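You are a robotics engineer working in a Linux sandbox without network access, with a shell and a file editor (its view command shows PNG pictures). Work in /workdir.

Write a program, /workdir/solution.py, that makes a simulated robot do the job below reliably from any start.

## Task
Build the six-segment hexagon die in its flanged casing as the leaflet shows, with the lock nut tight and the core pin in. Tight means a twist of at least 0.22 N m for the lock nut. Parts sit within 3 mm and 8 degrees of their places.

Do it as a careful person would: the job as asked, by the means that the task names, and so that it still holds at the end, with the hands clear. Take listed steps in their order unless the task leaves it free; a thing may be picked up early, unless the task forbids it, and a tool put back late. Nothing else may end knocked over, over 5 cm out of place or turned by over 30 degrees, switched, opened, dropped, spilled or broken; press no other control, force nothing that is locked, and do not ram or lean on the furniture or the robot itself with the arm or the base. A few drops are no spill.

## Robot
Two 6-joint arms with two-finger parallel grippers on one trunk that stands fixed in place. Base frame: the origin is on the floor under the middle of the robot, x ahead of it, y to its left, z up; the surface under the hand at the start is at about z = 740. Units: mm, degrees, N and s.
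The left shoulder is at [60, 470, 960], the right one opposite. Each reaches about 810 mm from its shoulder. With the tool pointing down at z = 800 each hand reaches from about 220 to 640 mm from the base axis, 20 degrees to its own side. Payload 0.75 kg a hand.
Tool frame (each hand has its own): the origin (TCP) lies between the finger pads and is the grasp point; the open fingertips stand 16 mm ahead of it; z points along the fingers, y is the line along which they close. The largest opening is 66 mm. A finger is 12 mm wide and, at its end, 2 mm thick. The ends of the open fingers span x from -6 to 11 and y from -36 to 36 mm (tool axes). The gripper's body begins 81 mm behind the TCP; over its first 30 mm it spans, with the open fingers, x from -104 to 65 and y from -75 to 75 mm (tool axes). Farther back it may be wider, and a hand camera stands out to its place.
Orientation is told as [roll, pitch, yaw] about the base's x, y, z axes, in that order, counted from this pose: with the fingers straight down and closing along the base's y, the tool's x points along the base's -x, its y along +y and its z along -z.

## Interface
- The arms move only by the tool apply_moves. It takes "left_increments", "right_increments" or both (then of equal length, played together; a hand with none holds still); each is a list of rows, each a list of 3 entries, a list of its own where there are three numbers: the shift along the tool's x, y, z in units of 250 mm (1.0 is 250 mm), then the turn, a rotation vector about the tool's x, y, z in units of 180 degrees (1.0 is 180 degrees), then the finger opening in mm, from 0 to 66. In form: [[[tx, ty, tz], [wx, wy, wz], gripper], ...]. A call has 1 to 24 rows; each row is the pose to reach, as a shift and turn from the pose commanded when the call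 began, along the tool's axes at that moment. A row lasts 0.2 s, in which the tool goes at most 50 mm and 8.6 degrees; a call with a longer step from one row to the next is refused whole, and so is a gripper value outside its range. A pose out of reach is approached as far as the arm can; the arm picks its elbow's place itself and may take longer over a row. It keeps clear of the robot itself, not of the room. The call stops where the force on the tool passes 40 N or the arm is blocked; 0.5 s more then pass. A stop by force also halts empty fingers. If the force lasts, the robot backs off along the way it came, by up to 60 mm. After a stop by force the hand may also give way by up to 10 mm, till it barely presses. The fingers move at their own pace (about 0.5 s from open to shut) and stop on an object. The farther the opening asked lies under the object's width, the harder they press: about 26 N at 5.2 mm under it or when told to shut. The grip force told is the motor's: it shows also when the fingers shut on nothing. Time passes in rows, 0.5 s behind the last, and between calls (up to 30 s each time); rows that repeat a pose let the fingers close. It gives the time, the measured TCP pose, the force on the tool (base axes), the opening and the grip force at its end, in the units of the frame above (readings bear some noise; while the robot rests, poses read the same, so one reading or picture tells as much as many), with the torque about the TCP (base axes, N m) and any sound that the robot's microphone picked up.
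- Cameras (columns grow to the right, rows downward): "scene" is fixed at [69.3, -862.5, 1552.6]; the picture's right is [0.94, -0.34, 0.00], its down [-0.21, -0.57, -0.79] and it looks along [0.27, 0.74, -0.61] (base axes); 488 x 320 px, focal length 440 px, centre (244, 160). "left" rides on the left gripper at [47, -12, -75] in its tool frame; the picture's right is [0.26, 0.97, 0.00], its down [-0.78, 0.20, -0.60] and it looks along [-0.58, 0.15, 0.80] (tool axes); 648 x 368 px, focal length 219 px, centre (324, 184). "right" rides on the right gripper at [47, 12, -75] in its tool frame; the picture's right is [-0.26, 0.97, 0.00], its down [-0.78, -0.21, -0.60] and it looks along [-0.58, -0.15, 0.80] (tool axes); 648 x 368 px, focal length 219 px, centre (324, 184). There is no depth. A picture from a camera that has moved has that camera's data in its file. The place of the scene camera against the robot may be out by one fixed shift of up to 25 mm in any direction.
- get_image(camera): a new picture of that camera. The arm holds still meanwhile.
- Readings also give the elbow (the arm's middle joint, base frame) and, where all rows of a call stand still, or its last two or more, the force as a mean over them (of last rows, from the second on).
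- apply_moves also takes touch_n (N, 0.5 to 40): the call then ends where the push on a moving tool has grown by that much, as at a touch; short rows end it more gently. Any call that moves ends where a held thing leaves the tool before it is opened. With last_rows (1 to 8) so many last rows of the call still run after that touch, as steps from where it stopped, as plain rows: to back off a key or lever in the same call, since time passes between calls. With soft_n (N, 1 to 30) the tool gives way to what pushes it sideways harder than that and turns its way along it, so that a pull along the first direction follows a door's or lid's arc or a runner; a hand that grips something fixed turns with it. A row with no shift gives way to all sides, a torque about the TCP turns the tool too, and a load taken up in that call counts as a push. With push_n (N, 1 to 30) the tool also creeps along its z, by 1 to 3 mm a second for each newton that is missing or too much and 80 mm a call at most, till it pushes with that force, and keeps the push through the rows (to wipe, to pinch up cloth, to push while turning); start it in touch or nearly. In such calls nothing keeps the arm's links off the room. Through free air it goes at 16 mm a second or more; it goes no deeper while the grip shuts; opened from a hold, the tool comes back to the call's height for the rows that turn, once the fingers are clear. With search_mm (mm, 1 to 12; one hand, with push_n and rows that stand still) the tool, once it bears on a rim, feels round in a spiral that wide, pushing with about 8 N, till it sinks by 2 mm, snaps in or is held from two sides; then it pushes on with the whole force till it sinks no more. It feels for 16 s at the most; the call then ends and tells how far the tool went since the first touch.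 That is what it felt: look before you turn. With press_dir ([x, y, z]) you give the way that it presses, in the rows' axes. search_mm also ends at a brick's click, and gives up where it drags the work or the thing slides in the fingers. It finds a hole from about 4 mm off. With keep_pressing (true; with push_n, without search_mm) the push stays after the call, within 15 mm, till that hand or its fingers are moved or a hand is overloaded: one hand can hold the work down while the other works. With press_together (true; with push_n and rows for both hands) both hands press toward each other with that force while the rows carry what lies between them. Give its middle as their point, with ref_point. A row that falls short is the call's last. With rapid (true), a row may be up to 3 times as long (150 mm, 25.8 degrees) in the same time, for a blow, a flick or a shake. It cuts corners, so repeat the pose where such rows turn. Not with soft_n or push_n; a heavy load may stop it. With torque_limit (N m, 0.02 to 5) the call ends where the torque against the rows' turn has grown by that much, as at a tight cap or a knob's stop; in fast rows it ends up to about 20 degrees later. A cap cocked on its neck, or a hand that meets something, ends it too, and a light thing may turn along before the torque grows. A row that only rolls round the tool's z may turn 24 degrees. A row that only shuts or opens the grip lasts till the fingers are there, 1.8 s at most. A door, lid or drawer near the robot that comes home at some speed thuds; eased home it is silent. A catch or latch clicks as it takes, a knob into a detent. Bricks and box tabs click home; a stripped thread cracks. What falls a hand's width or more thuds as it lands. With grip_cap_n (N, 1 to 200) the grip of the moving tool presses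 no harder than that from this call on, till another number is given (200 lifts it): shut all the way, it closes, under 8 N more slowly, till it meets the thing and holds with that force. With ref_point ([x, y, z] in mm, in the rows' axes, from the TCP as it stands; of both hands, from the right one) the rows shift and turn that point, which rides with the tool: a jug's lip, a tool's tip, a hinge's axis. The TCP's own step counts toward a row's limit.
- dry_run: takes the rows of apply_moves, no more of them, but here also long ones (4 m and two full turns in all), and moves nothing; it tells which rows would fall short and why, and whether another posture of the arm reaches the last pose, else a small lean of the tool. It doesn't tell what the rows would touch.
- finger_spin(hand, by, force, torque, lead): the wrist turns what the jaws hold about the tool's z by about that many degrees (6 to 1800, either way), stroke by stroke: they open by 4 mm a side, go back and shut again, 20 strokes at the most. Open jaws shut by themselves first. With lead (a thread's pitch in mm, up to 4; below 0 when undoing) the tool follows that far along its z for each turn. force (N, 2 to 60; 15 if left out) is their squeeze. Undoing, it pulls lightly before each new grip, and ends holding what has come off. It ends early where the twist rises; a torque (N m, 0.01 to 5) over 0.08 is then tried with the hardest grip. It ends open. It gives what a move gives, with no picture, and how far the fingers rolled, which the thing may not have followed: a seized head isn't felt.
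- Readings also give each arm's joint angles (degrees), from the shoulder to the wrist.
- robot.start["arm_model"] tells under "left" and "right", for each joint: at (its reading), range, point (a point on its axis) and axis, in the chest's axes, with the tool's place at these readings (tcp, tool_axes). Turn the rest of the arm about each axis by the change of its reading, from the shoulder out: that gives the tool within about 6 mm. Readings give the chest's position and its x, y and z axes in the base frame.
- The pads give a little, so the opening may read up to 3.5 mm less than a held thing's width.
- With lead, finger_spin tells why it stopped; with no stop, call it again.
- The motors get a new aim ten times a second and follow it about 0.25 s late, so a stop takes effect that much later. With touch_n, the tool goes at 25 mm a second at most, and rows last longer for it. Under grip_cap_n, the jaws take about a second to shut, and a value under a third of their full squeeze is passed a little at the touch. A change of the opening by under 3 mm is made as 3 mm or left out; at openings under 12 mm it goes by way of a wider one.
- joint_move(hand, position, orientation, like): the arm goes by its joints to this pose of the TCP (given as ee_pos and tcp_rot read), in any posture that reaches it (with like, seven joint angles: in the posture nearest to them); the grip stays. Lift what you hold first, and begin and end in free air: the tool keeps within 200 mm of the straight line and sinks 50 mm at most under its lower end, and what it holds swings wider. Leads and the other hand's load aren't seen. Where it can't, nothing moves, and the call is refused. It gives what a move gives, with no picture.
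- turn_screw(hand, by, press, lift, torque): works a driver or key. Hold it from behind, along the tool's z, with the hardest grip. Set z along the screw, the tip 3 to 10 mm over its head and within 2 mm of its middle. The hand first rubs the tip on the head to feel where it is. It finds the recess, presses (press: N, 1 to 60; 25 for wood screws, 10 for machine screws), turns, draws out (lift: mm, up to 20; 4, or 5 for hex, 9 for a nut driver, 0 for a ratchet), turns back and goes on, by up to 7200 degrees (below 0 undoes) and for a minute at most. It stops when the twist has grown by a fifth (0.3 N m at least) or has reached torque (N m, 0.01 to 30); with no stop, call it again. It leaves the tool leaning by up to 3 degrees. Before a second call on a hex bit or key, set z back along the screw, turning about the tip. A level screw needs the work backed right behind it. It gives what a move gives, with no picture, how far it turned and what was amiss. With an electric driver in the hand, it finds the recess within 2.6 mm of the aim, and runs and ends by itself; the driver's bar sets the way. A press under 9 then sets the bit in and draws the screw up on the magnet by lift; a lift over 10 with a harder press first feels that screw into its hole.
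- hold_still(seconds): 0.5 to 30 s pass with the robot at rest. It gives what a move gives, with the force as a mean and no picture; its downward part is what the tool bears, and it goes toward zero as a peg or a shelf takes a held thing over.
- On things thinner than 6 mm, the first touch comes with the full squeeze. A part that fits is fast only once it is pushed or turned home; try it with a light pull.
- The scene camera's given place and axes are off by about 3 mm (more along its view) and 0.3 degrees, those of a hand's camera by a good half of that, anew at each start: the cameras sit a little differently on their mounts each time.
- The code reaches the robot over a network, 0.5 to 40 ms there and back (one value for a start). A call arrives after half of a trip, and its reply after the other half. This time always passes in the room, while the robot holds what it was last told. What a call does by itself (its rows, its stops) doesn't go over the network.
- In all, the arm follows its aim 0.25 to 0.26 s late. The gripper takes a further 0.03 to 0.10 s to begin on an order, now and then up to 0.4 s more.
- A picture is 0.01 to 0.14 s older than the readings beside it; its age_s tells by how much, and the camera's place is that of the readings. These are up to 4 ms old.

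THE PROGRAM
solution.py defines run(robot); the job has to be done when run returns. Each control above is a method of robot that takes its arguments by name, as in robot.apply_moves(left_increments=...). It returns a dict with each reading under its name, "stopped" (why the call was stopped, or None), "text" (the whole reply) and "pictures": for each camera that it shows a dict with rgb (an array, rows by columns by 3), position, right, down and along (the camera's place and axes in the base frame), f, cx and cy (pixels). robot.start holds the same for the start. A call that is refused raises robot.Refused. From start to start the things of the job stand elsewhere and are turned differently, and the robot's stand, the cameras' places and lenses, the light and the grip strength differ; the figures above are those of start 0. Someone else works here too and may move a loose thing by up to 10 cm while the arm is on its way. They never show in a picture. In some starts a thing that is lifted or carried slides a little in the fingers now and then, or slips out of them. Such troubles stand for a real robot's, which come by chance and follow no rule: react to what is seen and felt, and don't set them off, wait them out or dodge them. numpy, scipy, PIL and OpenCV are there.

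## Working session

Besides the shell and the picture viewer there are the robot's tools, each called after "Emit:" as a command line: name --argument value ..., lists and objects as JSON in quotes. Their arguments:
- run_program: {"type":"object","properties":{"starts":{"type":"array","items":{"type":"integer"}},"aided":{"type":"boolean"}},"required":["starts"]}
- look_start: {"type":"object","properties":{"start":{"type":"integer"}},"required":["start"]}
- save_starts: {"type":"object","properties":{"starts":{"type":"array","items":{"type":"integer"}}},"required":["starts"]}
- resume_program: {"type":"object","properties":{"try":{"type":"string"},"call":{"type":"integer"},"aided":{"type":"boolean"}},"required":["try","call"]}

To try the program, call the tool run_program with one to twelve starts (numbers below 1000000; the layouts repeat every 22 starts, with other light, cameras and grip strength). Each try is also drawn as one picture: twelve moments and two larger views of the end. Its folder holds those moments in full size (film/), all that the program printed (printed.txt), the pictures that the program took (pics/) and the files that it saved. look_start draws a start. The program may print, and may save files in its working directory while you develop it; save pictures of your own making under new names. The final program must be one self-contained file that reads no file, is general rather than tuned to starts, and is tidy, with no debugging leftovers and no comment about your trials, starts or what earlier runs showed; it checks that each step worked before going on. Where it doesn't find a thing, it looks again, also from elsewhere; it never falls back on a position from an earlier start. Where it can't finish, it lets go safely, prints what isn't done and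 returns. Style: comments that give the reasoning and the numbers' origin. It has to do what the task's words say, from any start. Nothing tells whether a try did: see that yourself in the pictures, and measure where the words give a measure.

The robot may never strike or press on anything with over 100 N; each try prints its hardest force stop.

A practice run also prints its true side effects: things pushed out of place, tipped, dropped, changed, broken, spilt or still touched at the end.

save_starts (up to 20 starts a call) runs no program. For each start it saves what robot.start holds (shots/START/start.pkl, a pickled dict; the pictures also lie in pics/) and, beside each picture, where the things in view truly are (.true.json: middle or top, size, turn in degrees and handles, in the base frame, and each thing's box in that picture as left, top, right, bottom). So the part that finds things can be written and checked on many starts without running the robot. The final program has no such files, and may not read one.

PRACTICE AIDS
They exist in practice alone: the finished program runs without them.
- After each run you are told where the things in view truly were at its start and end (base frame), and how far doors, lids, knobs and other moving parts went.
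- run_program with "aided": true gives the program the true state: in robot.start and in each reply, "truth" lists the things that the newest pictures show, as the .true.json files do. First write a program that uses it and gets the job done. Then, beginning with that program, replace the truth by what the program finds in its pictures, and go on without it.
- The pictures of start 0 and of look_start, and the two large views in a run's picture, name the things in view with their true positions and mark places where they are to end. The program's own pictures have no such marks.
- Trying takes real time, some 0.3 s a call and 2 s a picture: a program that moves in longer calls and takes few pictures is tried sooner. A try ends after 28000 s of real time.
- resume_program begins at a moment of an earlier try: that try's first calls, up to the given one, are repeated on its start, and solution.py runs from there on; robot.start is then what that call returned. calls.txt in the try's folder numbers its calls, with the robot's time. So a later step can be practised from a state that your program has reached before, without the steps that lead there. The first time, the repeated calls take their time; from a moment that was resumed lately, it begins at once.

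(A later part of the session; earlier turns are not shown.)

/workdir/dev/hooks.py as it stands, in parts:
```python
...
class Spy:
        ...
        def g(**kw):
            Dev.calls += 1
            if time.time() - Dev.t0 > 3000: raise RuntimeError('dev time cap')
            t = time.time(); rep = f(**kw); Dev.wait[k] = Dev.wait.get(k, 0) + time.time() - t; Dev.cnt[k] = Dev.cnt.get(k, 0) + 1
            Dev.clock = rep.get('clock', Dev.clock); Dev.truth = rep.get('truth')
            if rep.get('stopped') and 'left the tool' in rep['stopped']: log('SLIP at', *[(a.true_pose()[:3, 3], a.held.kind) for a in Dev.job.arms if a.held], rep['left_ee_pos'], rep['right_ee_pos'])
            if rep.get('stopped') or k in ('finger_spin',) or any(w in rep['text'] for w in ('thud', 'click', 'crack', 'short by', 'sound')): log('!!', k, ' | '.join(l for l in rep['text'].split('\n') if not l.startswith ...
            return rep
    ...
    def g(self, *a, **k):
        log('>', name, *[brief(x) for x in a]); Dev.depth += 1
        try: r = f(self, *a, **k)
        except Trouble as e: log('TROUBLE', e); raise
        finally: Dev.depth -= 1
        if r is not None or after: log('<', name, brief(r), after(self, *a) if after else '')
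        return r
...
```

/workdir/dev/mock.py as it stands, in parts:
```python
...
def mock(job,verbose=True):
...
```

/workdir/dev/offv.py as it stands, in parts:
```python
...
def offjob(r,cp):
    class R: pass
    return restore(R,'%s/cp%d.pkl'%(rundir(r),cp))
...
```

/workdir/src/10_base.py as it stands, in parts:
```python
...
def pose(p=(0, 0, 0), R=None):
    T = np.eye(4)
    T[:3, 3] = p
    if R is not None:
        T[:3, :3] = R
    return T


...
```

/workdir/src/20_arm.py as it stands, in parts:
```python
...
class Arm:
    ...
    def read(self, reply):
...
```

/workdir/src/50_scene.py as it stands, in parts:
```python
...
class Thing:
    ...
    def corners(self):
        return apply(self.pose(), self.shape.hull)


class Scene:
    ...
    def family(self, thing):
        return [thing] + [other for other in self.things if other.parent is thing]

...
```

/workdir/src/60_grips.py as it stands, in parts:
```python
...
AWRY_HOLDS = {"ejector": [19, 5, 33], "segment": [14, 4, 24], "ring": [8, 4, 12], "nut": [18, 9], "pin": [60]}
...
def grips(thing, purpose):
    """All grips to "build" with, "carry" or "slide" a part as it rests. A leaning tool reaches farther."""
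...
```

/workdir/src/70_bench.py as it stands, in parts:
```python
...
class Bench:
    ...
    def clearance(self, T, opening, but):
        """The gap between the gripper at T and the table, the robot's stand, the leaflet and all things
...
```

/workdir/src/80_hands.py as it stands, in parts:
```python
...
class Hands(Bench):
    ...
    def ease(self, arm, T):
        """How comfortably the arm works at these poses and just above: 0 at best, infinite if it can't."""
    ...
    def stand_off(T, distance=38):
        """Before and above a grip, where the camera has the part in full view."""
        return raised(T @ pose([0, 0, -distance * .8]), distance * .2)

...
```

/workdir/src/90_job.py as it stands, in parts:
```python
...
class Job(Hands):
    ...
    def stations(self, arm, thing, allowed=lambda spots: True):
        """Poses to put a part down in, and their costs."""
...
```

```bash
cd /workdir && cat src/80_hands.py; sed -n '/def confirm/,/def look_at/p' src/70_bench.py | head -150
```

```text
# ---------------------------------------------------------------------------- picking and placing

IN_HAND = np.array([.9, .3, 1.2, .6, 1.5, .6])     # the pads fix all but two shifts and one turn
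SLIDING = np.array([.4, .05, .8, .1, 1, .1])        # what may change between two pictures
SEATED = np.array([.4, .4, .2, .8, .8, 1.5])        # a part's play in its seat
# Strains: comfortable, the most for building, and the most for taking a part. Towards full stretch, 606,
# the joints' play moves the hand by 5 mm.
COMFORT, LIMIT, STRETCH = 555, 566, 594


class Hands(Bench):
    """Taking parts up, seeing how they sit in the fingers, and setting them down."""

    def ease(self, arm, T):
        """How comfortably the arm works at these poses and just above: 0 at best, infinite if it can't."""
        q, strain = arm.readings(T)
        cost = (np.maximum(strain - COMFORT, 0) / 25) ** 2 + np.maximum(np.abs(q[..., 5]) - 60, 0) / 100
        cost = cost + np.maximum(24 - q[..., 4], 0) / 6     # a straight wrist has to swing far for a small move
        cost = cost + np.maximum(np.abs(q[..., 3]) - 90, 0) / 30
        wrist = T[..., :2, 3] - arm.links[2] * T[..., :2, 2]
        cost = cost + np.maximum(260 - norm(wrist, axis=-1), 0) / 20        # the trunk is near
        steep = T[..., 2, 2] < -.48     # flatter than 61 degrees, the gripper's body is on the table
        return np.where(steep & (np.maximum(strain, arm.readings(raised(T, 35))[1]) < STRETCH), cost, np.inf)

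    def plan(self, thing, places, purpose):
        """The best (cost, arm, grip, place) to bring a thing to a place, or None.
        `places` gives, for each arm that may do it, poses and their costs."""
        choices, best = grips(thing, purpose), (np.inf,)
        tools = np.array([grip.tool for grip in choices]).reshape(-1, 4, 4)
        takes = thing.pose() @ tools
        tried = sum(4 * (norm((takes - T) * [30, 30, 30, 1], axis=(1, 2)) < 15) for T in self.misses)
        for arm, (poses, costs) in places.items():
            take = np.maximum(self.ease(arm, takes), self.ease(arm, self.stand_off(takes))) + tried
            take += [grip.cost + .3 * (arm not in self.busy) for grip in choices]
            fit = np.flatnonzero(take < np.inf)
            totals = take[fit, None] + self.ease(arm, poses @ tools[fit, None]) + costs
            for i in np.argsort(totals.min(1, initial=np.inf))[:150]:
                grip, T = choices[fit[i]], takes[fit[i]]
                if totals[i].min(initial=np.inf) >= best[0]:
                    break
                gap = min(self.clearance(P, grip.opening, thing) for P in (T, self.stand_off(T)))
                for k in np.argsort(totals[i])[:20 * (gap > (1 if thing.perched else 3))]:
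                    cost, there = totals[i, k] + max(12 - gap, 0) / 5, poses[k] @ grip.tool
                    if cost < best[0] and (gap_to(stand_seen_from(there), grip.opening) if purpose == "build"
                                           else self.clearance(there, grip.opening, thing)) > 8:
                        best = cost, arm, grip, poses[k]
        return best if best[0] < np.inf else None

    @staticmethod
    def stand_off(T, distance=38):
        """Before and above a grip, where the camera has the part in full view."""
        return raised(T @ pose([0, 0, -distance * .8]), distance * .2)

    def grasp(self, arm, thing, grip):
        """Closes the fingers on a thing, after two close looks at it."""
        self.misses.append(thing.pose() @ grip.tool)        # until it has worked
        self.travel(arm, self.stand_off(thing.pose() @ grip.tool))
        arm.fingers(grip.opening)
        for distance in (38, 20):
            arm.settle(self.stand_off(thing.pose() @ grip.tool, distance), 2.5, 2)
            self.behold(arm, thing)
            if norm(arm.miss(thing.pose() @ grip.tool)[3:]) > 25:
                raise Trouble("the %s is turned otherwise than it seemed" % thing.kind)
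        T = thing.pose() @ grip.tool
        arm.settle(self.stand_off(T, 14), 1.5, 2)
        arm.move(T, 30, free=False)
        if norm(arm.miss(T)[:3]) < 5:       # else a finger has landed on something
            arm.settle(T, .9, 5)
        there = norm(arm.miss(T)[:3]) < 3.5
        if there:
            arm.fingers(grip.shut)
        if not there or abs(arm.opening + 1.5 - grip.width) > 3:     # the pads give by 1.5 mm
            if there:
                self.forget(thing)
            arm.fingers(grip.opening)
            arm.move(self.stand_off(T), 60, free=False)
            raise Trouble("the fingers did not get round the " + thing.kind)
        self.misses.pop()

    @staticmethod
    def haul(arm, shift):
        """Drags what the hand holds. The soft arm trails its aim, so the aim goes on by as much, then eases off."""
        goal = pose(shift) @ arm.true_pose()
        arm.move(goal, 30, free=False)
        arm.move(pose(arm.miss(goal)[:3] * [1, 1, 0]) @ goal, 30, free=False)
        arm.move(arm.true_pose(), 20, free=False)

    def slide(self, arm, thing, grip, place):
        """Takes a thing along the table to a place."""
        self.grasp(arm, thing, grip)
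        local = inverse(arm.true_pose()) @ thing.local
        try:
            self.haul(arm, (place - thing.local)[:3, 3] + UP * (2 if thing.kind == "casing" else .5))
        finally:
            self.scene.put(thing, resting(thing.kind, arm.true_pose() @ local))
            arm.fingers(grip.opening)
        self.withdraw(arm, thing)

    def withdraw(self, arm, thing):
        arm.move(self.over(arm, self.stand_off(arm.true_pose()), TABLE), 60, free=False)
        self.behold(arm, thing)

    def pick(self, arm, thing, grip):
        self.grasp(arm, thing, grip)
        T = thing.pose() @ grip.tool
        self.attach(arm, thing, grip)
        arm.move(raised(T, 28), 50, free=thing.kind != "pin")

    def behold(self, arm, thing):
        if self.confirm([self.look(arm)], thing) < THERE:
            self.forget(thing)
            raise Trouble("the %s is not where it was" % thing.kind)

    def attach(self, arm, thing, grip):
        """The closing pads centre the part and turn it parallel to them."""
        slip = pose_step(pose(-PAD) @ inverse(arm.true_pose()) @ thing.pose() @ grip.tool @ pose(PAD))
        local = pose(PAD) @ step_pose(slip * [1, 0, 1, 0, 1, 0]) @ pose(-PAD) @ inverse(grip.tool)
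        self.scene.put(thing, local, arm, IN_HAND, pose(PAD))
        arm.held, arm.width, thing.perched = thing, arm.opening, False
        arm.doubt[:, 0, 0] += (SAG * WEIGHTS[thing.kind] / 25) ** 2

    def check_hold(self, arm):
        if arm.held and arm.opening < arm.width - 3:
            raise Trouble("the %s has slipped out" % arm.held.kind)

    def fit_held(self, view, margin=0.0):
        """Finds how the part sits in the fingers now. Many poses along the line of sight look alike,
        so the likeliest counts: no change, or else a slide the way its weight pulls.
        Where other edges lie behind the part, a change has to show by some `margin`."""
        arm, thing = view.arm, view.arm.held
        self.check_hold(arm)
        down = -view.tool[2, :3] * [1, 0, 1]
        down /= norm(down)
        along, across = grid((-4.9, -4.2), (12, 4.2), .7).reshape(-1, 3).T[:2]
        slides = np.outer(along, down) + np.outer(across, np.cross(down, [0, 1, 0]))
        angles = np.arange(-20, 21, 2.0)
        turned = [pose(PAD, about(1, a)) @ pose(-PAD) @ thing.local for a in angles]
        scores = match([view], thing.shape, [view.tool @ T for T in turned], slides @ view.tool[:3, :3].T, -np.inf)
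        scores -= np.maximum(.008 * along, -.015 * along) + .02 * np.abs(across) + .006 * np.abs(angles[:, None])
        k, i = np.unravel_index(scores.argmax(), scores.shape)
        if scores[k, i] >= scores[angles == 0, norm(slides, axis=1) < .8].max() + margin:
            self.scene.revise(thing, pose(slides[i]) @ turned[k], SLIDING, pose(PAD))
            self.scene.adjust([view], [thing], CLOSE)

    def examine(self, arm, goal):
        """On the way to a goal, looks at the held part where there is bare mat behind it."""
        now, hull = arm.true_pose()[:3, 3], apply(arm.held.local, arm.held.shape.hull[::5])
        goal = self.over(arm, goal, TABLE + 40)
        tools = np.array([pose(shift) @ goal for shift in grid((-150, -150), (150, 150), 25).reshape(-1, 3)])
        eye, points = apply(goal, arm.mount[:3, 3]), apply(goal, hull)
        behind = np.concatenate([eye + (points - eye) * (TABLE + z - eye[2]) / (points[:, 2:] - eye[2]) for z in (0, 30)])
        behind = behind + (tools - goal)[:, None, :3, 3]
        gap = inside(self.mat, behind)
        for thing in self.scene.things:
            if thing.parent is None:
                gap = np.minimum(gap, -inside(outline_of(thing.corners()), behind))
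        way = norm(tools[:, :3, 3] - now, axis=1) + 1.5 * norm(tools[:, :3, 3] - goal[:3, 3], axis=1)
        costs = self.ease(arm, tools) + way / 100 + np.maximum(15 - gap.min(1), 0) / 4
        for T in tools[np.argsort(costs)][:np.isfinite(costs).sum()]:
            T = self.over(arm, T, self.tops(T[:3, 3], T[:3, 3], 75))
            if self.clearance(T, arm.grip, arm.held) > 12:
                self.travel(arm, T)
                break
        self.fit_held(self.look(arm))

    def release(self, arm, local, parent=None, play=16):
        """Opens the fingers by `play`; the part is then expected at `local`."""
        thing, arm.held = arm.held, None
        self.scene.put(thing, local, parent, SEATED if parent else ON_TABLE)
        arm.doubt[:, 0, 0] += (SAG * WEIGHTS[thing.kind] / 25) ** 2
        arm.fingers(min(arm.opening + 1.5 + play, 66))

    def set_down(self, arm, place):
        """Puts the held part on the table."""
        thing = arm.held

        def tool(height):
            return raised(place, height) @ inverse(thing.local)

        self.travel(arm, tool(15))
        view = self.look(arm)
        self.fit_held(view)
        near = [t for t in self.scene.things if t is not thing and norm(t.middle() - thing.middle()) < 160]
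        self.scene.adjust([view], near)
        arm.move(tool(6), 40)
        arm.settle(tool(6), 2, 2)
        for depth in (1.5, 4, 7):       # till the table holds the hand up
            arm.move(tool(-depth), 20, free=False)
            if arm.miss(tool(-depth))[2] < -1.2:
                break
        self.check_hold(arm)
        arm.move(arm.true_pose(), 20, free=False)
        thing.seat = None
        self.release(arm, resting(thing.kind, thing.pose()))
        self.withdraw(arm, thing)

    def free_spots(self, thing, room):
        """Points of the mat that have this much room round them."""
        spots = grid((240, -320), (560, 340), 12).reshape(-1, 3) + TABLE * UP
        gap = inside(self.mat, spots) + room - thing.shape.radius + 8
        for other in self.scene.things:
            if other is not thing and other.parent is None:
                gap = np.minimum(gap, -inside(outline_of(other.corners()), spots))
        return spots[gap > room], gap[gap > room] - room

    def strain(self, arm, points, height=55):
        """The arm's strain with the fingers upright over these points."""
        T = np.tile(pose(R=tool_axes(0)), np.shape(points)[:-1] + (1, 1))
        T[..., :3, 3] = points * [1, 1, 0] + (TABLE + height) * UP
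        return np.minimum(arm.readings(T)[1], 606) + np.maximum(norm(T[..., :3, 3] - arm.shoulder, axis=-1) - 630, 0)
    def confirm(self, views, thing):
        """Fits a thing on the table to close pictures, and gives its support. A segment looks much the same
        when it is turned by 120 degrees or lies on another face, and the nut and a lying pin end for end.
        So those poses are tried too."""
        place, rests = thing.middle()[:2], ([np.eye(4)] + LYING["segment"]) * (thing.kind == "segment")
        others = [T for rest in rests for _, T in sweep(views, thing.shape, rest, place - 9, place + 9, keep=1)]
        if thing.kind == "nut":
            others = [upended(thing)]
        elif thing.kind == "pin" and lies(thing.local):
            others = [spun(thing.local, thing.middle(), 180)]
        # An upturned nut shows all the edges of an upright one and more, so it wins a draw.
        margin = -.03 if thing.kind == "nut" and not thing.awry else .08
        return self.scene.track(views, thing, [1.5, 1.5, 0, 0, 0, 3], others=others, margin=margin)

    def forget(self, thing):
        """A part is not where it was thought to be. The casing is kept for the sake of what is in it."""
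        self.lost.append((thing.kind, thing.middle() * [1, 1, 0] + TABLE * UP))
        if thing.kind != "casing":
            block = self.scene.of_kind("block") * (thing.kind == "pin" and thing.parent is None and not lies(thing.local))
            self.scene.things = [t for t in self.scene.things if t not in [thing] + block]

    def search(self, kind, views, low, high):
        """Whether a part that has been moved, dropped or overlooked turns up in these pictures."""
        self.mirages = []
        if kind == "casing" and kind not in self.missing():
            return self.find_casing(views, low, high)
        self.scene.adjust(views, self.scene.things)
        self.take_stock(views, np.maximum(low, BENCH[0]), np.minimum(high, BENCH[1]))
        return kind not in self.missing()

    def find_perched(self, kind, base, likely):
        """Looks for a dropped part on, in and against another thing, and at some `likely` poses.
        Gives it if it is there."""
        known = self.scene.family(base)
        views = self.look_at(base.middle(), 70, (0, 60, -60, 120))
        if len(views) < 2:
            return None
        self.scene.adjust(views, known)
        for view in views:
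            for other in self.scene.things:
                view.blank(*self.scene.project(view, other, *self.scene.in_sight(view, other))[:2])
        thing, fits = self.scene.add(Thing(kind, pose())), []
        for T in perches(views, thing.shape, known) + likely:
            self.scene.put(thing, T, spread=PERCHED)
            self.scene.adjust(views, [thing], CLOSE, fresh=False)
            fits.append((self.scene.support(views, thing), thing.local))
        support, T = max(fits, key=lambda fit: fit[0])
        rest = resting(kind, T)
        gaps = norm(apply(T, thing.shape.hull)[:, None] - apply(rest, thing.shape.hull), axis=2)
        thing.perched = bool(gaps.min(1).max() > 2.5)
        if thing.perched:
            self.scene.put(thing, x_down(kind, T), spread=PERCHED)
        else:                           # it merely touches the other thing
            self.scene.put(thing, rest)
        if support > SURE:
            return thing
        self.scene.things.remove(thing)

    def find_casing(self, views, low, high):
        """Finds the casing again. Of its two ways round, that nearer to the last one is taken."""
        casing = self.scene.of_kind("casing")[0]
        before = casing.local
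        for _, T in sweep(views, casing.shape, np.eye(4), low, high, keep=2):
            self.scene.put(casing, T @ pose(R=about(2, 180 * (T[:3, 0] @ before[:3, 0] < 0))))
            close = self.look_at(casing.middle(), 90, (0, 50))
            if close and self.confirm(close, casing) > SEEN:
                return True
        self.scene.put(casing, before)
        return False
```

```bash
cd /workdir && sed -n '1,400p' runs/042_start151/log.txt | awk '$1>=179 && $1<=200' | cut -c1-200 | head -70; cat dev/seq.py | head -40
```

```text
 179  361s    < find_perched segment@[406.1 -99.8 778.5] 
 179  361s    PERCH segment on casing 0.70 [-11.4   4.4  21.1] tilt 54 None None
 179  361s   < fell_on True 
 179  361s  CHECKPOINT 179 slack 0.26 0.60 0.31 0.10 0.13 0.26 0.21 0.73 0.23 0.09 0.11 0.31
 179  361s  > shift (segment@[406.1 -99.8 778.5])
 179  361s   > place_casing
 179  361s    > slide right casing@[ 417.5 -104.2  757.4] grip(lean 0 w 50) [ 470.0 -120.0  740.0] y108
 182  397s     fingers 66 -> 65.8 0.0
 183  397s     > confirm (v48) casing@[ 417.5 -104.2  757.4]
 183  397s      adj v48 tool [-0.1  0.1  0.2  0.2  0.1  0.0] cas 0.59 d0.3 seg 0.64 d0.5
 183  397s     < confirm 0.59 
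 184  400s     mv 18 miss [ 0.0  0.3 -1.3  0.0 -0.1 -0.0] F [ 1.5 -1.0 -1.1]
 185  400s     > confirm (v49) casing@[ 417.4 -104.0  757.4]
 185  400s      adj v49 tool [-0.1  0.3  0.1  0.2  0.1 -0.1] cas 0.58 d0.4 seg 0.64 d0.2
 185  400s     < confirm 0.58 
 186  402s     mv 7 miss [ 0.0  0.1 -1.3 -0.0  0.1  0.2] F [ 0.0 -0.7 -0.2]
 187  403s     mv 15 c miss [ 0.6  0.5 -0.5  0.1 -0.0 -0.2] F [0.0 0.5 0.3]
 188  405s     fingers 0 -> 48.7 32.0
 189  408s     mv 55 c miss [10.6 -6.9  1.9  0.2 -0.6 -1.3] F [-4.6 -1.3 -2.0]
 190  410s     mv 25 c miss [12.2 -8.8  1.8  0.2 -0.7 -1.5] F [-2.3  2.0 -1.3]
 191  412s     mv 0 c miss [-0.0 -0.0 -0.0  0.0 -0.0  0.1] F [-1.1 -0.6 -0.4]
 192  413s     fingers 66 -> 65.5 0.0
 193  415s     mv 38 c miss [ 0.9  1.3  3.7  0.4 -0.3  0.0] F [ 0.9  1.4 -0.9]
 194  415s     > confirm (v50) casing@[ 468.1 -118.3  757.0]
 194  415s      adj v50 tool [-0.2 -0.1  0.4 -0.1  0.1 -0.0] cas 0.59 d1.3
 194  415s     < confirm 0.59 
 194  415s   < place_casing True 
 194  415s  < shift True 
 194  415s  CHECKPOINT 194 slack 0.26 0.60 0.31 0.10 0.13 0.26 0.21 0.72 0.23 0.09 0.11 0.32
 194  415s  > shift (segment@[406.1 -99.6 778.3])
 194  415s   > pick right segment@[406.1 -99.6 778.3] grip(lean 50 w 12)
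 198  425s    fingers 21 -> 20.7 0.2
 199  425s    > confirm (v51) segment@[406.1 -99.6 778.3]
 199  425s     adj v51 tool [-0.2 -0.0  0.4  0.0 -0.2 -0.1] cas 0.58 d0.2 seg 0.04 d1.6
 199  425s    < confirm 0.04 
 199  425s    > forget segment@[ 407.0 -100.5  778.3]
 199  425s    TROUBLE the segment is not where it was
 199  425s   TROUBLE the segment is not where it was
 199  425s  CHECKPOINT 199 slack 0.26 0.60 0.31 0.10 0.13 0.26 0.21 0.72 0.23 0.09 0.11 0.32
 199  425s  > seek segment [ 407.0 -100.5  740.0]
# seq.py rundir from to x y z : crops round a point in all hand pictures between two numbers
import sys,os,cv2,json,numpy as np
sys.path.insert(0,'/workdir/dev'); from mont import montage
d='/workdir/runs/%s/pics/'%sys.argv[1]; a,b=int(sys.argv[2]),int(sys.argv[3]); c=np.array(sys.argv[4:7],float); ims=[]
h=int(sys.argv[7]) if len(sys.argv)>7 else 110
for f in sorted([f for f in os.listdir(d) if f.endswith('png')],key=lambda f:int(f.split('_')[0])):
    if a<=int(f.split('_')[0])<=b:
        j=json.load(open(d+f[:-3]+'json')); v=c-j['position']
        if np.linalg.norm(v[:2])>130: continue
        p=np.array([v@j['right'],v@j['down']])/max(v@j['along'],1)*j['f']+[j['cx'],j['cy']]
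        x0,y0=np.clip(p-h,0,[648-2*h,368-2*h]).astype(int)
        im=cv2.imread(d+f)[y0:y0+2*h,x0:x0+2*h]; im=cv2.resize((255*(im/255.)**.7).astype(np.uint8),(220,220),interpolation=cv2.INTER_CUBIC)
        cv2.putText(im,f[:5],(5,18),0,.6,(0,0,255),2); ims.append(im)
cv2.imwrite('/workdir/v/a.png',montage(ims,6))
```

```bash
cd /workdir && OMP_NUM_THREADS=1 python dev/seq.py 042_start151 30 50 412 -102 775 80; cat src/60_grips.py; cat dev/mock.py
```

```text
# ---------------------------------------------------------------------------- grips

def box(x, y, z):
    return np.array([[a, b, c] for a in x for b in y for c in z], float)


PAD = np.array([3.5, 0, 12])        # the point of the tool frame that the fingertips close on
# The gripper's body as the other hand's camera shows it: the fingers' rail, the camera, and a bracket.
BODY = [box((-22, 32), (-76, 76), (-81, -130)),
        np.array([[x, y, z] for x, z in ((30, -81), (47, -72), (66, -84), (66, -120), (30, -120))
                  for y in (-30, 30)], float),
        box((-105, -20), (-28, 28), (-100, -150))]
# The front of the robot's stand, which runs along the bench. The robot keeps its grippers beyond x = 177
# up to z = 858, as dry_run tells; 5 mm more allow for the arm's errors.
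STAND = np.array([[182, y, z] for y in range(-140, 141, 10) for z in range(740, 861, 10)], float)
# For each part: the directions that the fingers may close along, the width there, the heights of the
# holds for carrying, that of the hold for building, and the most that the tool may lean in building.
# Ejector and segment are built in held so high that the fingers stay above what is in the casing already.
HOLDS = {
    "casing": (range(0, 180, 15), 50, [31.5], 31.5, 0),
    "ejector": (range(0, 180, 60), 13, [27, 38], 33, 20),
    "segment": ([0], 12, [20, 27], 26.8, 10),
    "ring": (range(0, 180, 15), 49, [10.5], 10.5, 10),
    "nut": (range(0, 180, 15), 58, [18], 18, 0),
    "pin": ([90], 12, [61], 61, 55),
}
# A part that rests awry is taken by either end or at its middle, whichever stands clear.
AWRY_HOLDS = {"ejector": [19, 5, 33], "segment": [14, 4, 24], "ring": [8, 4, 12], "nut": [18, 9], "pin": [60]}
SHANK_HOLDS = (6, 20, 36)           # along the pin's 6 mm shank, for when its head can't be got at
WEIGHTS = {"ejector": .4, "segment": .7, "ring": .7, "nut": 2.5, "pin": .3}     # N, from their volumes


def pinch(point, closing, lean, pad=PAD):
    """The tool's pose that closes on a point along this heading."""
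    R = tool_axes(closing + 90, lean)
    return pose(point - R @ pad, R)


class Grip:
    """A way to hold a part: the tool's pose in the part's frame, the width between the pads, and
    the openings before and in the grip."""

    def __init__(self, tool, width, cost, room=16, shut=0):
        self.tool, self.width, self.cost = tool, width, cost
        self.opening, self.shut = min(round(width) + room, 66), shut


def grips(thing, purpose):
    """All grips to "build" with, "carry" or "slide" a part as it rests. A leaning tool reaches farther."""
    directions, width, heights, height, most = HOLDS[thing.kind]
    to_build = purpose == "build"
    if lies(thing.pose()) and not thing.awry:
        return lying_grips(thing, purpose) if thing.kind == "pin" or not to_build else []
    ways = [(np.zeros(3), closing, width, 0) for closing in directions]
    if thing.kind == "segment" and not to_build:        # by one flank and the edge across from it
        ways += [(np.array([1.4, 2.65 * side, 0]), 60 * side, 18.4, .5) for side in (1, -1)]
    if thing.kind == "ejector" and not to_build:        # across its corners
        ways += [(np.zeros(3), closing + 30, 14.5, 1.5) for closing in directions]
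    if thing.awry:                      # from any side; among other things, with the very tips and little room
        pad = PAD + 2.5 * UP * thing.perched
        holds = [(pose(point + z * UP, about(2, closing)), width, cost + .5 * bool(k))
                 for point, closing, width, cost in ways for k, z in enumerate(AWRY_HOLDS[thing.kind])]
        if thing.kind in ("segment", "ejector"):        # by its two ends
            holds.append((pose(thing.shape.middle, about(1, 90)), thing.shape.height, 1))
        if thing.kind == "pin":
            holds += [(pose(z * UP, about(2, 90)), 6, 2) for z in SHANK_HOLDS]
        return [Grip(frame @ pinch(np.zeros(3), flip, lean, pad), width, cost, 9)
                for frame, width, cost in holds for flip in (0, 180) for lean in range(0, 360, 10)]
    pad = PAD * [thing.kind != "nut", 1, 1]     # the nut must be on the axis that the wrist rolls about
    return [Grip(pinch(point + z * UP, closing + flip, lean, pad), width, cost + abs(lean) / 12 + k)
            for point, closing, width, cost in ways for flip in (0, 180)
            for k, z in enumerate([height] if to_build else heights)
            for lean in (range(-most, most + 1, 5) if to_build else range(-60, 61, 5))]


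def lying_grips(thing, purpose):
    """Level pinches with the fingertips close to the table. As the tool swings over, a pinch across
    the part stands it up, and one on its two ends rolls it. A segment squirts out of the first kind
    unless it lies on its inner face, with its widest edges on top; half shut, it will do for sliding."""
    T, shape, ways, found = thing.pose(), thing.shape, [], []
    axis = heading(T[:3, 2])
    across = thing.corners() @ about(2, axis)[:, 1]
    if thing.kind != "segment" or T[2, 0] > .9:
        ways.append((apply(T, (shape.height - 8) * UP), axis + 90, np.ptp(across), 0))
    elif purpose == "slide":
        aside = (across.max() + across.min()) / 2 - thing.middle() @ about(2, axis)[:, 1]
        ways.append((thing.middle() + aside * about(2, axis)[:, 1], axis + 90, np.ptp(across) - 1, np.ptp(across) - 5))
    if thing.kind != "pin":
        ways.append((thing.middle(), axis, shape.height, 0))
    elif purpose != "build":
        ways += [(apply(T, z * UP), axis + 90, 6, 0) for z in SHANK_HOLDS]
    for point, closing, width, shut in ways:
        for flip in (0, 180):
            for lean in range(-55, 56, 5):
                tool = pinch(point, closing + flip, lean)
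                tool = raised(tool, TABLE + 1.3 - apply(tool, FEELER)[:, 2].min())
                found.append(Grip(inverse(T) @ tool, width, abs(lean) / 60 + 2 * (width < 8), 12, shut))
    return found


def gripper(opening):
    """The gripper's convex pieces, as corners in the tool frame; the fingers come last."""
    return BODY + [on_finger(hull, side, opening) for hull in (FINGER_ROOT, FEELER) for side in (1, -1)]


@functools.lru_cache
def gripper_faces(opening):
    return [ConvexHull(piece).equations for piece in gripper(opening)]


def gap_to(points, opening):
    """The gap between the gripper and points in the tool frame."""
    return min((points @ faces[:, :3].T + faces[:, 3]).max(1).min(initial=np.inf) for faces in gripper_faces(opening))


def stand_seen_from(T):
    """The nearest stretch of the robot's stand, in the frame of the tool at T."""
    return apply(inverse(T), STAND + [0, T[1, 3], 0])
# an ideal arm for offline tests of motion
exec(open('/workdir/dev/offv.py').read())
def mock(job,verbose=True):
    def send(self,aims,_send=Arm.send):
        def play(rows,**o):
            last=np.eye(4)
            for i,r in enumerate(rows):
                T=step_pose(np.r_[np.array(r[0])*250,np.array(r[1])*180]); s=pose_step(inverse(last)@T); last=T
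                if norm(s[:3])>50 or norm(s[3:])>8.6: print('REFUSED row',i+1,norm(s[:3]),norm(s[3:]))
            return dict(stopped=None,text='')
        self.play=play; A=np.array(aims)
        if verbose: print('  send',len(aims),'to',self.true_pose(A[-1]+self.sag(A[-1]))[:3,3],'q',A[-1],'min q4 %.0f'%A[:,4].min(),'max step',np.abs(np.diff(np.r_[[self.aim],A],axis=0)).max(0))
        _send(self,aims); self.q=self.aim+self.sag(self.aim)
    Arm.send=send
def goto(arm,T): arm.q=arm.joints_for(T); arm.aim=arm.q-arm.sag(arm.q)Traceback (most recent call last):
  File "/workdir/dev/seq.py", line 14, in <module>
    cv2.imwrite('/workdir/v/a.png',montage(ims,6))
                                   ~~~~~~~^^^^^^^
  File "/workdir/dev/mont.py", line 3, in montage
    h=max(i.shape[0] for i in ims); w=max(i.shape[1] for i in ims)
ValueError: max() iterable argument is empty
```

View /workdir/v/a.png

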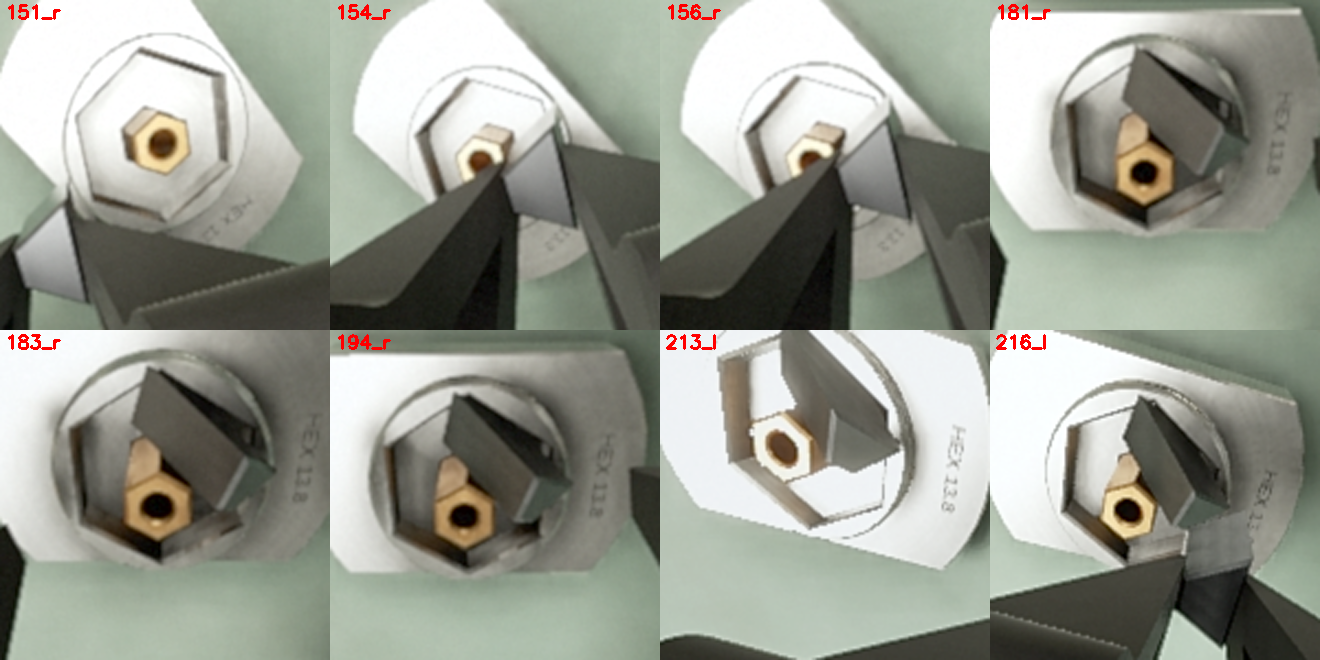

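```bash
cd /workdir && cat dev/offv.py | head -40; sed -n '/def clearance/,/^    def [a-z_]*(self/p' src/70_bench.py; cat > /tmp/d1.py <<'E'
exec(open('/workdir/dev/mock.py').read())
job=offjob('042_start151',179)
th=[t for t in job.scene.things if t.perched][0]
print(th.local.round(2), th.awry)
ch=grips(th,'carry'); tools=np.array([g.tool for g in ch]); takes=th.pose()@tools
for arm in job.arms:
    take=np.maximum(job.ease(arm,takes),job.ease(arm,job.stand_off(takes)))
    res=[]
    for i in np.flatnonzero(take<np.inf):
        gap=min(job.clearance(P,ch[i].opening,th) for P in (takes[i],job.stand_off(takes[i])))
        res.append((gap,take[i],ch[i].width,takes[i][:3,2].round(2),takes[i][:3,3].round(1)))
    res.sort(key=lambda r:-r[0]); print(arm.name,len(res))
    for r in res[:8]: print(r)
    pl,c=job.stations(arm,th); print(len(pl))
E
OMP_NUM_THREADS=1 python /tmp/d1.py 2>&1 | tail -40
```

```text
# offline: job at a checkpoint, and views by number from a run's pictures
exec(open('/workdir/dev/lib.py').read())
exec(open('/workdir/dev/hooks.py').read()); Dev.out=sys.stdout; Dev.quiet=True
def rundir(r): return glob.glob('/workdir/runs/%s*'%r)[0]
def offjob(r,cp):
    class R: pass
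    return restore(R,'%s/cp%d.pkl'%(rundir(r),cp))
def offviews(job,r,ns,opening=66):
    d=rundir(r)+'/pics/'; fs=sorted([f for f in os.listdir(d) if f.endswith('png') and not f.startswith('000')],key=lambda f:int(f.split('_')[0]))
    st=pickle.load(open(rundir(r)+'/survey.pkl','rb'))[0]
    class R: start=st
    out=[]
    for n in ns:
        f=fs[n-1]; name=f[:-4].split('_')[1]; arm=[a for a in job.arms if a.name==name][0]; j=json.load(open(d+f[:-3]+'json')); j['rgb']=cv2.imread(d+f)[:,:,::-1].copy()
        q0=arm.q; arm.q=arm.solve(camera_pose(j)@inverse(Arm(R,name).mount)); arm.opening=opening; v=View(arm,j); v.no=n; out.append(v); arm.q=q0
    return out
def show(job,views,things,centre,z=2.5,h=70,cols=4):
    ims=[]
    for v in views:
        c=v.pixels(apply(inverse(v.T),centre)); x,y=(np.clip(c,h,v.size-h)-h).astype(int)
        im=cv2.resize((255*(v.rgb[y:y+2*h,x:x+2*h,::-1]/255.)**.8).astype(np.uint8),None,fx=z,fy=z,interpolation=cv2.INTER_CUBIC)
        for t in things:
            for u in (job.scene.project(v,t,*job.scene.in_sight(v,t))[0]-[x,y]+.5)*z-.5: cv2.circle(im,(int(round(u[0])),int(round(u[1]))),0,(0,0,255),-1)
        ims.append(im)
    cv2.imwrite('/workdir/v/a.png',montage(ims,cols))
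    def clearance(self, T, opening, but):
        """The gap between the gripper at T and the table, the robot's stand, the leaflet and all things
        `but` one. The fingertips may come right down to the table."""
        pieces = [apply(T, piece) for piece in gripper(opening)]
        body, points = np.concatenate(pieces[:len(BODY)]), [stand_seen_from(T)]
        gap = np.concatenate(pieces[:-2])[:, 2].min() - TABLE if pieces[-1][:, 2].min() > TABLE else 0
        if self.leaflet is not None:
            gap = min(gap, leaflet_gap(self.leaflet, np.concatenate(pieces)).min() - 5)
            off_mat = body[inside(self.mat, body) < -40]
            gap = min(gap, off_mat[:, 2].min(initial=np.inf) - TABLE - TALLEST + 10)
        for thing in self.scene.things:
            if thing is not but and not isinstance(thing.parent, Arm) and norm(thing.middle() - T[:3, 3]) < 260:
                skin = apply(inverse(T) @ thing.pose(), thing.shape.skin)
                if thing.kind == "block" and but and but.parent is None and lies(but.local):
                    # To get at a part that has rolled against the light block, a finger's sloping back may nudge it.
                    skin = skin[(np.abs(skin[:, 1]) < opening / 2 + 5) | (skin[:, 2] < -25)]
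                points.append(skin)
        return min(gap, gap_to(np.concatenate(points), opening)) if gap > 0 else gap

    # -- looking

    def look_from(self, arm, T):
[[  -0.9   -0.2    0.2  402.8]
 [   0.3   -0.5    0.8 -110.7]
 [  -0.1    0.8    0.6  770.4]
 [   0.0    0.0    0.0    1.0]] True
left 66
(np.float64(-0.5577635420332854), np.float64(1.1976800204487532), 18.4, array([ 0.7, -0.4, -0.6]), array([395.4, -86.5, 789.5]))
(np.float64(-0.5851241163785197), np.float64(2.353888247456382), 18.4, array([ 0.6, -0.5, -0.6]), array([402.3, -80.6, 792.1]))
(np.float64(-0.5851241163785268), np.float64(1.2874435058440366), 18.4, array([ 0.6, -0.5, -0.6]), array([396.8, -84.7, 790.6]))
(np.float64(-0.6239771764023399), np.float64(1.7825386697586396), 18.4, array([ 0.3, -0.7, -0.7]), array([407.2, -78.9, 791.8]))
(np.float64(-0.623977176402347), np.float64(2.830627161193012), 18.4, array([ 0.3, -0.7, -0.7]), array([400.7, -81.5, 791.9]))
(np.float64(-0.6342891315126984), np.float64(0.0), 18.4, array([ 0.1, -0.7, -0.7]), array([409.7, -78.5, 791.2]))
(np.float64(-0.6342891315127055), np.float64(1.0959984110242897), 18.4, array([ 0.1, -0.7, -0.7]), array([403.0, -80.2, 792.1]))
(np.float64(-0.6351267944178254), np.float64(0.19176715121319174), 18.4, array([-0.2, -0.8, -0.6]), array([414.5, -78.9, 789.2]))
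540
right 85
(np.float64(-0.5261707700934224), np.float64(2.3145961451097614), 18.4, array([ 0.8, -0.3, -0.5]), array([398.1, -83.4, 791.2]))
(np.float64(-0.5577635420332836), np.float64(0.952943700891916), 18.4, array([ 0.7, -0.4, -0.6]), array([400.1, -81.9, 791.8]))
(np.float64(-0.5577635420332854), np.float64(1.8233662661692387), 18.4, array([ 0.7, -0.4, -0.6]), array([395.4, -86.5, 789.5]))
(np.float64(-0.5851241163785197), np.float64(0.0), 18.4, array([ 0.6, -0.5, -0.6]), array([402.3, -80.6, 792.1]))
(np.float64(-0.5851241163785268), np.float64(0.7158572114369736), 18.4, array([ 0.6, -0.5, -0.6]), array([396.8, -84.7, 790.6]))
(np.float64(-0.607421155922772), np.float64(1.7488300038976667), 18.4, array([ 0.4, -0.6, -0.7]), array([404.7, -79.5, 792.1]))
(np.float64(-0.6074211559227791), np.float64(1.8711429449607766), 18.4, array([ 0.4, -0.6, -0.7]), array([398.6, -82.9, 791.4]))
(np.float64(-0.6725454436978922), np.float64(2.4113143838793376), 18.4, array([ 0.8, -0.3, -0.5]), array([395.7, -91.2, 785.4]))
540
```

```bash
cd /workdir && cat > /tmp/d1.py <<'E'
exec(open('/workdir/dev/mock.py').read())
job=offjob('042_start151',179)
th=[t for t in job.scene.things if t.perched][0]
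print([ (t.kind,t.pose()[:3,3].round(1),t.corners()[:,2].max().round(1)) for t in job.scene.family(job.casing)], th.corners()[:,2].min(), th.corners()[:,2].max())
for H in ([24],[26],[27.5]):
  AWRY_HOLDS['segment']=H
  for room in (9,6):
    ch=grips(th,'carry'); tools=np.array([g.tool for g in ch]); takes=th.pose()@tools
    arm=job.arms[1]
    take=np.maximum(job.ease(arm,takes),job.ease(arm,job.stand_off(takes)))
    res=[]
    for i in np.flatnonzero(take<np.inf):
        gap=min(job.clearance(P,round(ch[i].width)+room,th) for P in (takes[i],job.stand_off(takes[i])))
        res.append((round(gap,1),round(take[i],1),ch[i].width,takes[i][:3,2].round(2),takes[i][:3,1].round(2)))
    res.sort(key=lambda r:-r[0]); print(H,room)
    for w in (12,18.4,28):
        for r in [r for r in res if r[2]==w][:2]: print('   ',*r)
E
OMP_NUM_THREADS=1 python /tmp/d1.py 2>&1 | tail -50; sed -n '/^FEELER/,+6p;/^FINGER_ROOT/,+3p' src/*.py; grep -n "perched" src/*.py | cut -c1-170
```

```text
[('casing', array([ 417.5, -104.2,  740.4]), np.float64(774.4)), ('ejector', array([ 417.6, -104.5,  748.1]), np.float64(785.8))] 761.6962902057745 794.5077360581713
[24] 9
    -1.7 1.2 12 [-0.0 -0.3 -1.0] [ 0.9 -0.3  0.1]
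    -1.7 0.6 12 [-0.0 -0.3 -1.0] [-0.9  0.3 -0.1]
    -0.5 2.3 18.4 [ 0.8 -0.3 -0.5] [-0.3  0.6 -0.7]
    -0.6 1.8 18.4 [ 0.7 -0.4 -0.6] [ 0.3 -0.6  0.7]
[24] 6
    -0.3 1.2 12 [-0.0 -0.3 -1.0] [ 0.9 -0.3  0.1]
    -0.3 0.6 12 [-0.0 -0.3 -1.0] [-0.9  0.3 -0.1]
    -1.4 1.8 18.4 [ 0.7 -0.4 -0.6] [ 0.3 -0.6  0.7]
    -1.4 0.7 18.4 [ 0.6 -0.5 -0.6] [ 0.3 -0.6  0.7]
[26] 9
    -1.1 1.3 12 [-0.0 -0.3 -1.0] [ 0.9 -0.3  0.1]
    -1.1 0.7 12 [-0.0 -0.3 -1.0] [-0.9  0.3 -0.1]
    -0.0 2.0 18.4 [ 0.4 -0.6 -0.7] [ 0.3 -0.6  0.7]
    -0.0 1.9 18.4 [ 0.4 -0.6 -0.7] [-0.3  0.6 -0.7]
[26] 6
    0.3 1.3 12 [-0.0 -0.3 -1.0] [ 0.9 -0.3  0.1]
    0.3 0.7 12 [-0.0 -0.3 -1.0] [-0.9  0.3 -0.1]
    -0.5 0.7 18.4 [ 0.6 -0.5 -0.6] [ 0.3 -0.6  0.7]
    -0.5 0.0 18.4 [ 0.6 -0.5 -0.6] [-0.3  0.6 -0.7]
[27.5] 9
    -0.7 1.3 12 [-0.0 -0.3 -1.0] [ 0.9 -0.3  0.1]
    -0.7 0.8 12 [-0.0 -0.3 -1.0] [-0.9  0.3 -0.1]
    0.5 2.1 18.4 [ 0.4 -0.6 -0.7] [ 0.3 -0.6  0.7]
    0.5 2.1 18.4 [ 0.4 -0.6 -0.7] [-0.3  0.6 -0.7]
[27.5] 6
    0.7 1.3 12 [-0.0 -0.3 -1.0] [ 0.9 -0.3  0.1]
    0.7 0.8 12 [-0.0 -0.3 -1.0] [-0.9  0.3 -0.1]
    0.1 1.8 18.4 [ 0.7 -0.4 -0.6] [ 0.3 -0.6  0.7]
    0.1 0.7 18.4 [ 0.6 -0.5 -0.6] [ 0.3 -0.6  0.7]
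FEELER = FINGER + [0, 0, 2] * (FINGER[:, 2:] > 0)       # the tips touch 2 mm ahead of what the camera shows of them
FINGER_ROOT = np.array([[x, y, z] for x in (-26, 23)
FINGER_ROOT = np.array([[x, y, z] for x in (-26, 23)
                        for y, z in ((8, -45), (8, -75), (50, -75), (46, -48), (36, -38), (26, -38))], float)
                        for y, z in ((8, -45), (8, -75), (50, -75), (46, -48), (36, -38), (26, -38))], float)




def on_finger(points, side, opening):
    return (points + [0, opening / 2, 0]) * [1, side, 1]
src/50_scene.py:28:        self.perched = False            # it has fallen onto another thing
src/50_scene.py:42:        return self.perched or toppled
src/60_grips.py:62:        pad = PAD + 2.5 * UP * thing.perched
src/70_bench.py:247:    def find_perched(self, kind, base, likely):
src/70_bench.py:266:        thing.perched = bool(gaps.min(1).max() > 2.5)
src/70_bench.py:267:        if thing.perched:
src/80_hands.py:44:                for k in np.argsort(totals[i])[:20 * (gap > (1 if thing.perched else 3))]:
src/80_hands.py:121:        arm.held, arm.width, thing.perched = thing, arm.opening, False
src/90_job.py:81:                alike = [T @ pose(R=about(2, yaw)) for yaw in range(10, 180, 10) if thing.perched or not lies(T)]
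src/90_job.py:401:            thing = self.find_perched(kind, base, poses)
src/90_job.py:404:                    thing.seat, thing.perched = seat, False
```

```bash
cd /workdir && sed -n '/    def sink/,/    def let_go/p' src/90_job.py; grep -h "< feel" runs/0[2-4]*/log.txt | awk '{print $NF}' | python -c "
import sys,numpy as np
a=np.array([float(l) for l in sys.stdin if l.strip().replace('-','').replace('.','').isdigit()]); print(len(a), np.histogram(a,[-30,-2.7,-1,0,1,1.8,4,30]))"; grep -n -B2 -A25 "> feel" runs/041_start151/log.txt | cut -c1-150 | head -60
```

```text
    def sink(self, arm, T, sway=0.0):
        """Lowers the part to T. Where it lands on a rim, it is rubbed round lightly till it drops in.
        The soft arm skids outward as it presses, so the aim leads the tool by as much as it lagged before."""
        aim, turns = T, np.arange(1, 13) * 2 * np.pi / 10
        arm.move(T, 15, free=False)
        for radius in (.8, 1.4, 2, 2.6, 1.4):
            self.check_hold(arm)
            short, lag = -arm.miss(T)[2], arm.miss(aim)[:3]
            if short < 2:
                return True
            if lag[2] > -2:
                aim, radius = T, 0
            else:                       # 5 mm below the touch, the arm presses with about 3 N
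                aim = pose(short * UP + np.clip(lag * 5 / -lag[2], -5, 4)) @ T
            path = [pose(radius * np.array([np.cos(a), np.sin(a), 0])) @ aim @ pose(R=about(2, sway * np.sin(2.5 * a)))
                    for a in turns if radius] + [aim] * 2
            arm.follow([q for q in map(arm.joints_for, path) if q is not None], free=False)
        return -arm.miss(T)[2] < 2

    def insert(self, arm, seat, clear, rim, floor, outward, sway):
        """Leads the part in from the height `clear` over the `rim`, till it is home or the fingertips
        are down at `floor`."""
        arm.yaw = heading((self.casing.pose() @ seat @ inverse(arm.held.local))[:3, 1])
        for _ in range(4):
            self.examine(arm, self.tool_for(arm, seat, clear + 10, outward))
            self.travel(arm, self.tool_for(arm, seat, clear + 10, outward))
            self.sight(arm)
            arm.move(self.tool_for(arm, seat, clear + 4, outward), 30)
            self.sight(arm)
            tip = apply(inverse(arm.held.local), FEELER[:2])[:, 2].min()
            end = max(seat[2, 3] + 1, floor - tip)
            if outward:
                arm.settle(self.tool_for(arm, seat, clear + 4, outward), 1.5)
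                arm.move(self.tool_for(arm, seat, rim + 3, outward), 30, free=False)
                arm.move(self.tool_for(arm, seat, rim + 3, -.5), 15, free=False)
                arm.settle(self.tool_for(arm, seat, rim + 3, -.5), 1.6, 2, free=False)
            else:
                arm.settle(self.tool_for(arm, seat, rim + 3), .7, 4)
            if self.sink(arm, self.tool_for(arm, seat, max(end, rim - 6)), sway) and (
                    end >= rim - 6 or self.sink(arm, self.tool_for(arm, seat, end), sway)):
                return
            arm.move(self.tool_for(arm, seat, rim + 3), 20, free=False)
            arm.move(self.tool_for(arm, seat, clear + 8, outward), 30, free=False)
        arm.held.seat = None
        raise Trouble("the %s does not go in" % arm.held.kind)

    def let_go(self, arm, play):
563 (array([  0,   3, 181, 340,  38,   1,   0]), array([-30. ,  -2.7,  -1. ,   0. ,   1. ,   1.8,   4. ,  30. ]))
95- 128  245s    fingers 17 -> 16.8 0.0
96- 129  247s    mv 22 c miss [ 0.7  0.6  0.9 -0.0 -0.1 -0.3] F [-1.9 -0.3 -0.7]
97: 129  247s   > feel right [ 6.4 11.2 22.0] y60
98- 130  248s    fingers 0 -> 0.0 25.2
99- 131  250s    mv 13 c miss [-1.2 -0.7 -0.2 -0.3  0.5 -0.2] F [ 1.8  1.4 -0.4]
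100- 132  252s    mv 15 c miss [-1.4 -1.1 -5.9 -0.5  0.5 -0.0] F [-1.7 -1.7  6.5]
101- 133  254s    mv 19 c miss [-0.3 -0.2  0.4 -0.1  0.1  0.1] F [ 0.1 -0.1 -0.7]
102- 133  254s   < feel 0.93 
103- 133  254s  CHECKPOINT 133 slack 0.26 0.60 0.31 0.10 0.13 0.26 0.22 0.74 0.24 0.12 0.11 0.30
104- 134  255s  fingers 16 -> 16.0 0.0
105- 135  256s  > build segment
106- 135  256s   > place_casing
107- 135  256s    > slide right casing@[ 417.6 -103.9  757.2] grip(lean 0 w 50) [330.0   0.0 740.0] y107
108- 138  261s     fingers 66 -> 66.1 0.1
109- 139  261s     > confirm (v34) casing@[ 417.6 -103.9  757.2]
110- 139  261s      adj v34 tool [-0.1 -0.1  0.5  0.2 -0.0  0.0] cas 0.66 d1.2
111- 139  261s     < confirm 0.66 
112- 140  264s     mv 19 miss [-2.0 -1.4  0.1 -0.2  0.3 -0.1] F [ 2.1  1.5 -0.3]
113- 141  264s     > confirm (v35) casing@[ 417.3 -103.8  757.3]
114- 141  264s      adj v35 tool [0.1 0.1 0.5 0.1 0.0 0.0] cas 0.65 d0.2
115- 141  264s     < confirm 0.65 
116- 142  266s     mv 6 miss [-0.5  0.0 -0.6 -0.1  0.1 -0.0] F [ 1.2 -0.3  0.1]
117- 143  267s     mv 15 c miss [ 0.1  0.6  0.2  0.1 -0.1  0.0] F [ 0.5 -1.3 -0.3]
118- 144  269s     fingers 0 -> 48.4 31.9
119- 146  275s     mv 136 c miss [-14.1  10.5   2.1   0.7   0.2   1.2] F [ 2.9 -2.7  1.3]
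120- 147  278s     mv 35 c miss [-10.3   7.7   2.1   0.6   0.2   1.0] F [ 1.0 -2.7 -4.0]
121- 148  279s     mv 0 c miss [ 0.2  0.0  0.0  0.0 -0.0  0.0] F [1.3 2.8 1.8]
122- 149  281s     fingers 66 -> 66.1 0.0
--
159- 176  324s    fingers 17 -> 16.8 0.2
160- 177  325s    mv 22 c miss [ 0.3 -0.1  3.1 -0.1 -0.1  0.0] F [ 1.0 -2.4 -0.3]
161: 177  325s   > feel left [12.9 -0.0 22.0] y0
162- 178  327s    fingers 0 -> 0.0 25.5
163- 179  328s    mv 9 c miss [ 0.0 -0.6 -1.8 -0.2  0.0  0.3] F [-0.8  1.0  0.4]
164- 180  331s    mv 17 c miss [-0.6  0.9 -5.0  0.3  0.2  0.1] F [-0.8  2.3  2.1]
165- 181  332s    mv 20 c miss [-0.6 -0.4  3.4 -0.3 -0.1  0.1] F [ 0.0 -1.4 -1.0]
166- 181  332s   < feel 0.04 
167- 181  332s  CHECKPOINT 181 slack 0.26 0.62 0.38 0.10 0.13 0.27 0.22 0.74 0.25 0.11 0.11 0.30
168- 182  334s  fingers 16 -> 16.0 0.1
169- 183  335s  > build segment
170- 183  335s   > pick left segment@[493.1  91.6 753.9] grip(lean 5 w 12)
171- 186  340s    fingers 28 -> 28.0 0.0
172- 187  340s    > confirm (v42) segment@[493.1  91.6 753.9]
173- 187  340s     adj v42 tool [-0.0 -0.6 -0.4  0.2  0.1 -0.0] seg 0.66 d0.0 seg 0.60 d0.6
174- 187  340s    < confirm 0.60 
175- 188  343s    mv 19 miss [-0.8 -0.8  0.8 -0.1 -0.1 -0.2] F [-1.3  0.2 -0.5]
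176- 189  343s    > confirm (v43) segment@[492.9  92.1 753.9]
177- 189  343s     adj v43 tool [ 0.4 -0.7 -0.1  0.1  0.1 -0.1] seg 0.53 d0.0 seg 0.53 d0.1 seg 0.65 d0.3
178- 189  343s    < confirm 0.65 
179- 190  345s    mv 5 miss [ 1.0  0.5  0.3 -0.1 -0.0  0.2] F [-0.7  0.6 -0.3]
180- 191  347s    mv 14 c miss [-0.1 -0.2 -0.2  0.0  0.1  0.0] F [-1.0  0.0  0.3]
181- 192  349s    fingers 0 -> 10.6 31.8
182- 193  351s    mv 28 miss [ 1.4 -1.4  5.2 -0.4 -0.4  0.0] F [-2.3  2.2 -1.9]
183- 193  351s   > insert left [-6.5 11.2 22.0] y120 50.00 34.00 50.30 7 2
184- 197  357s    adj v44 tool [0.0 0.0 0.0 0.0 0.0 0.0] seg* 0.71 d0.4
185- 197  357s       held [  3.9  -0.1  25.3  -5.9   6.5 -89.9] open 10.6
186- 200  360s    adj v45 tool [ 0.2  0.2  1.0 -0.0 -0.0  0.0] seg* 0.64 d0.0 cas 0.71 d0.4
--
198- 207  371s    fingers 17 -> 16.8 0.0
199- 208  373s    mv 22 c miss [-1.0 -2.5  1.6 -0.2 -0.0  0.0] F [-0.6  1.5 -0.9]
```

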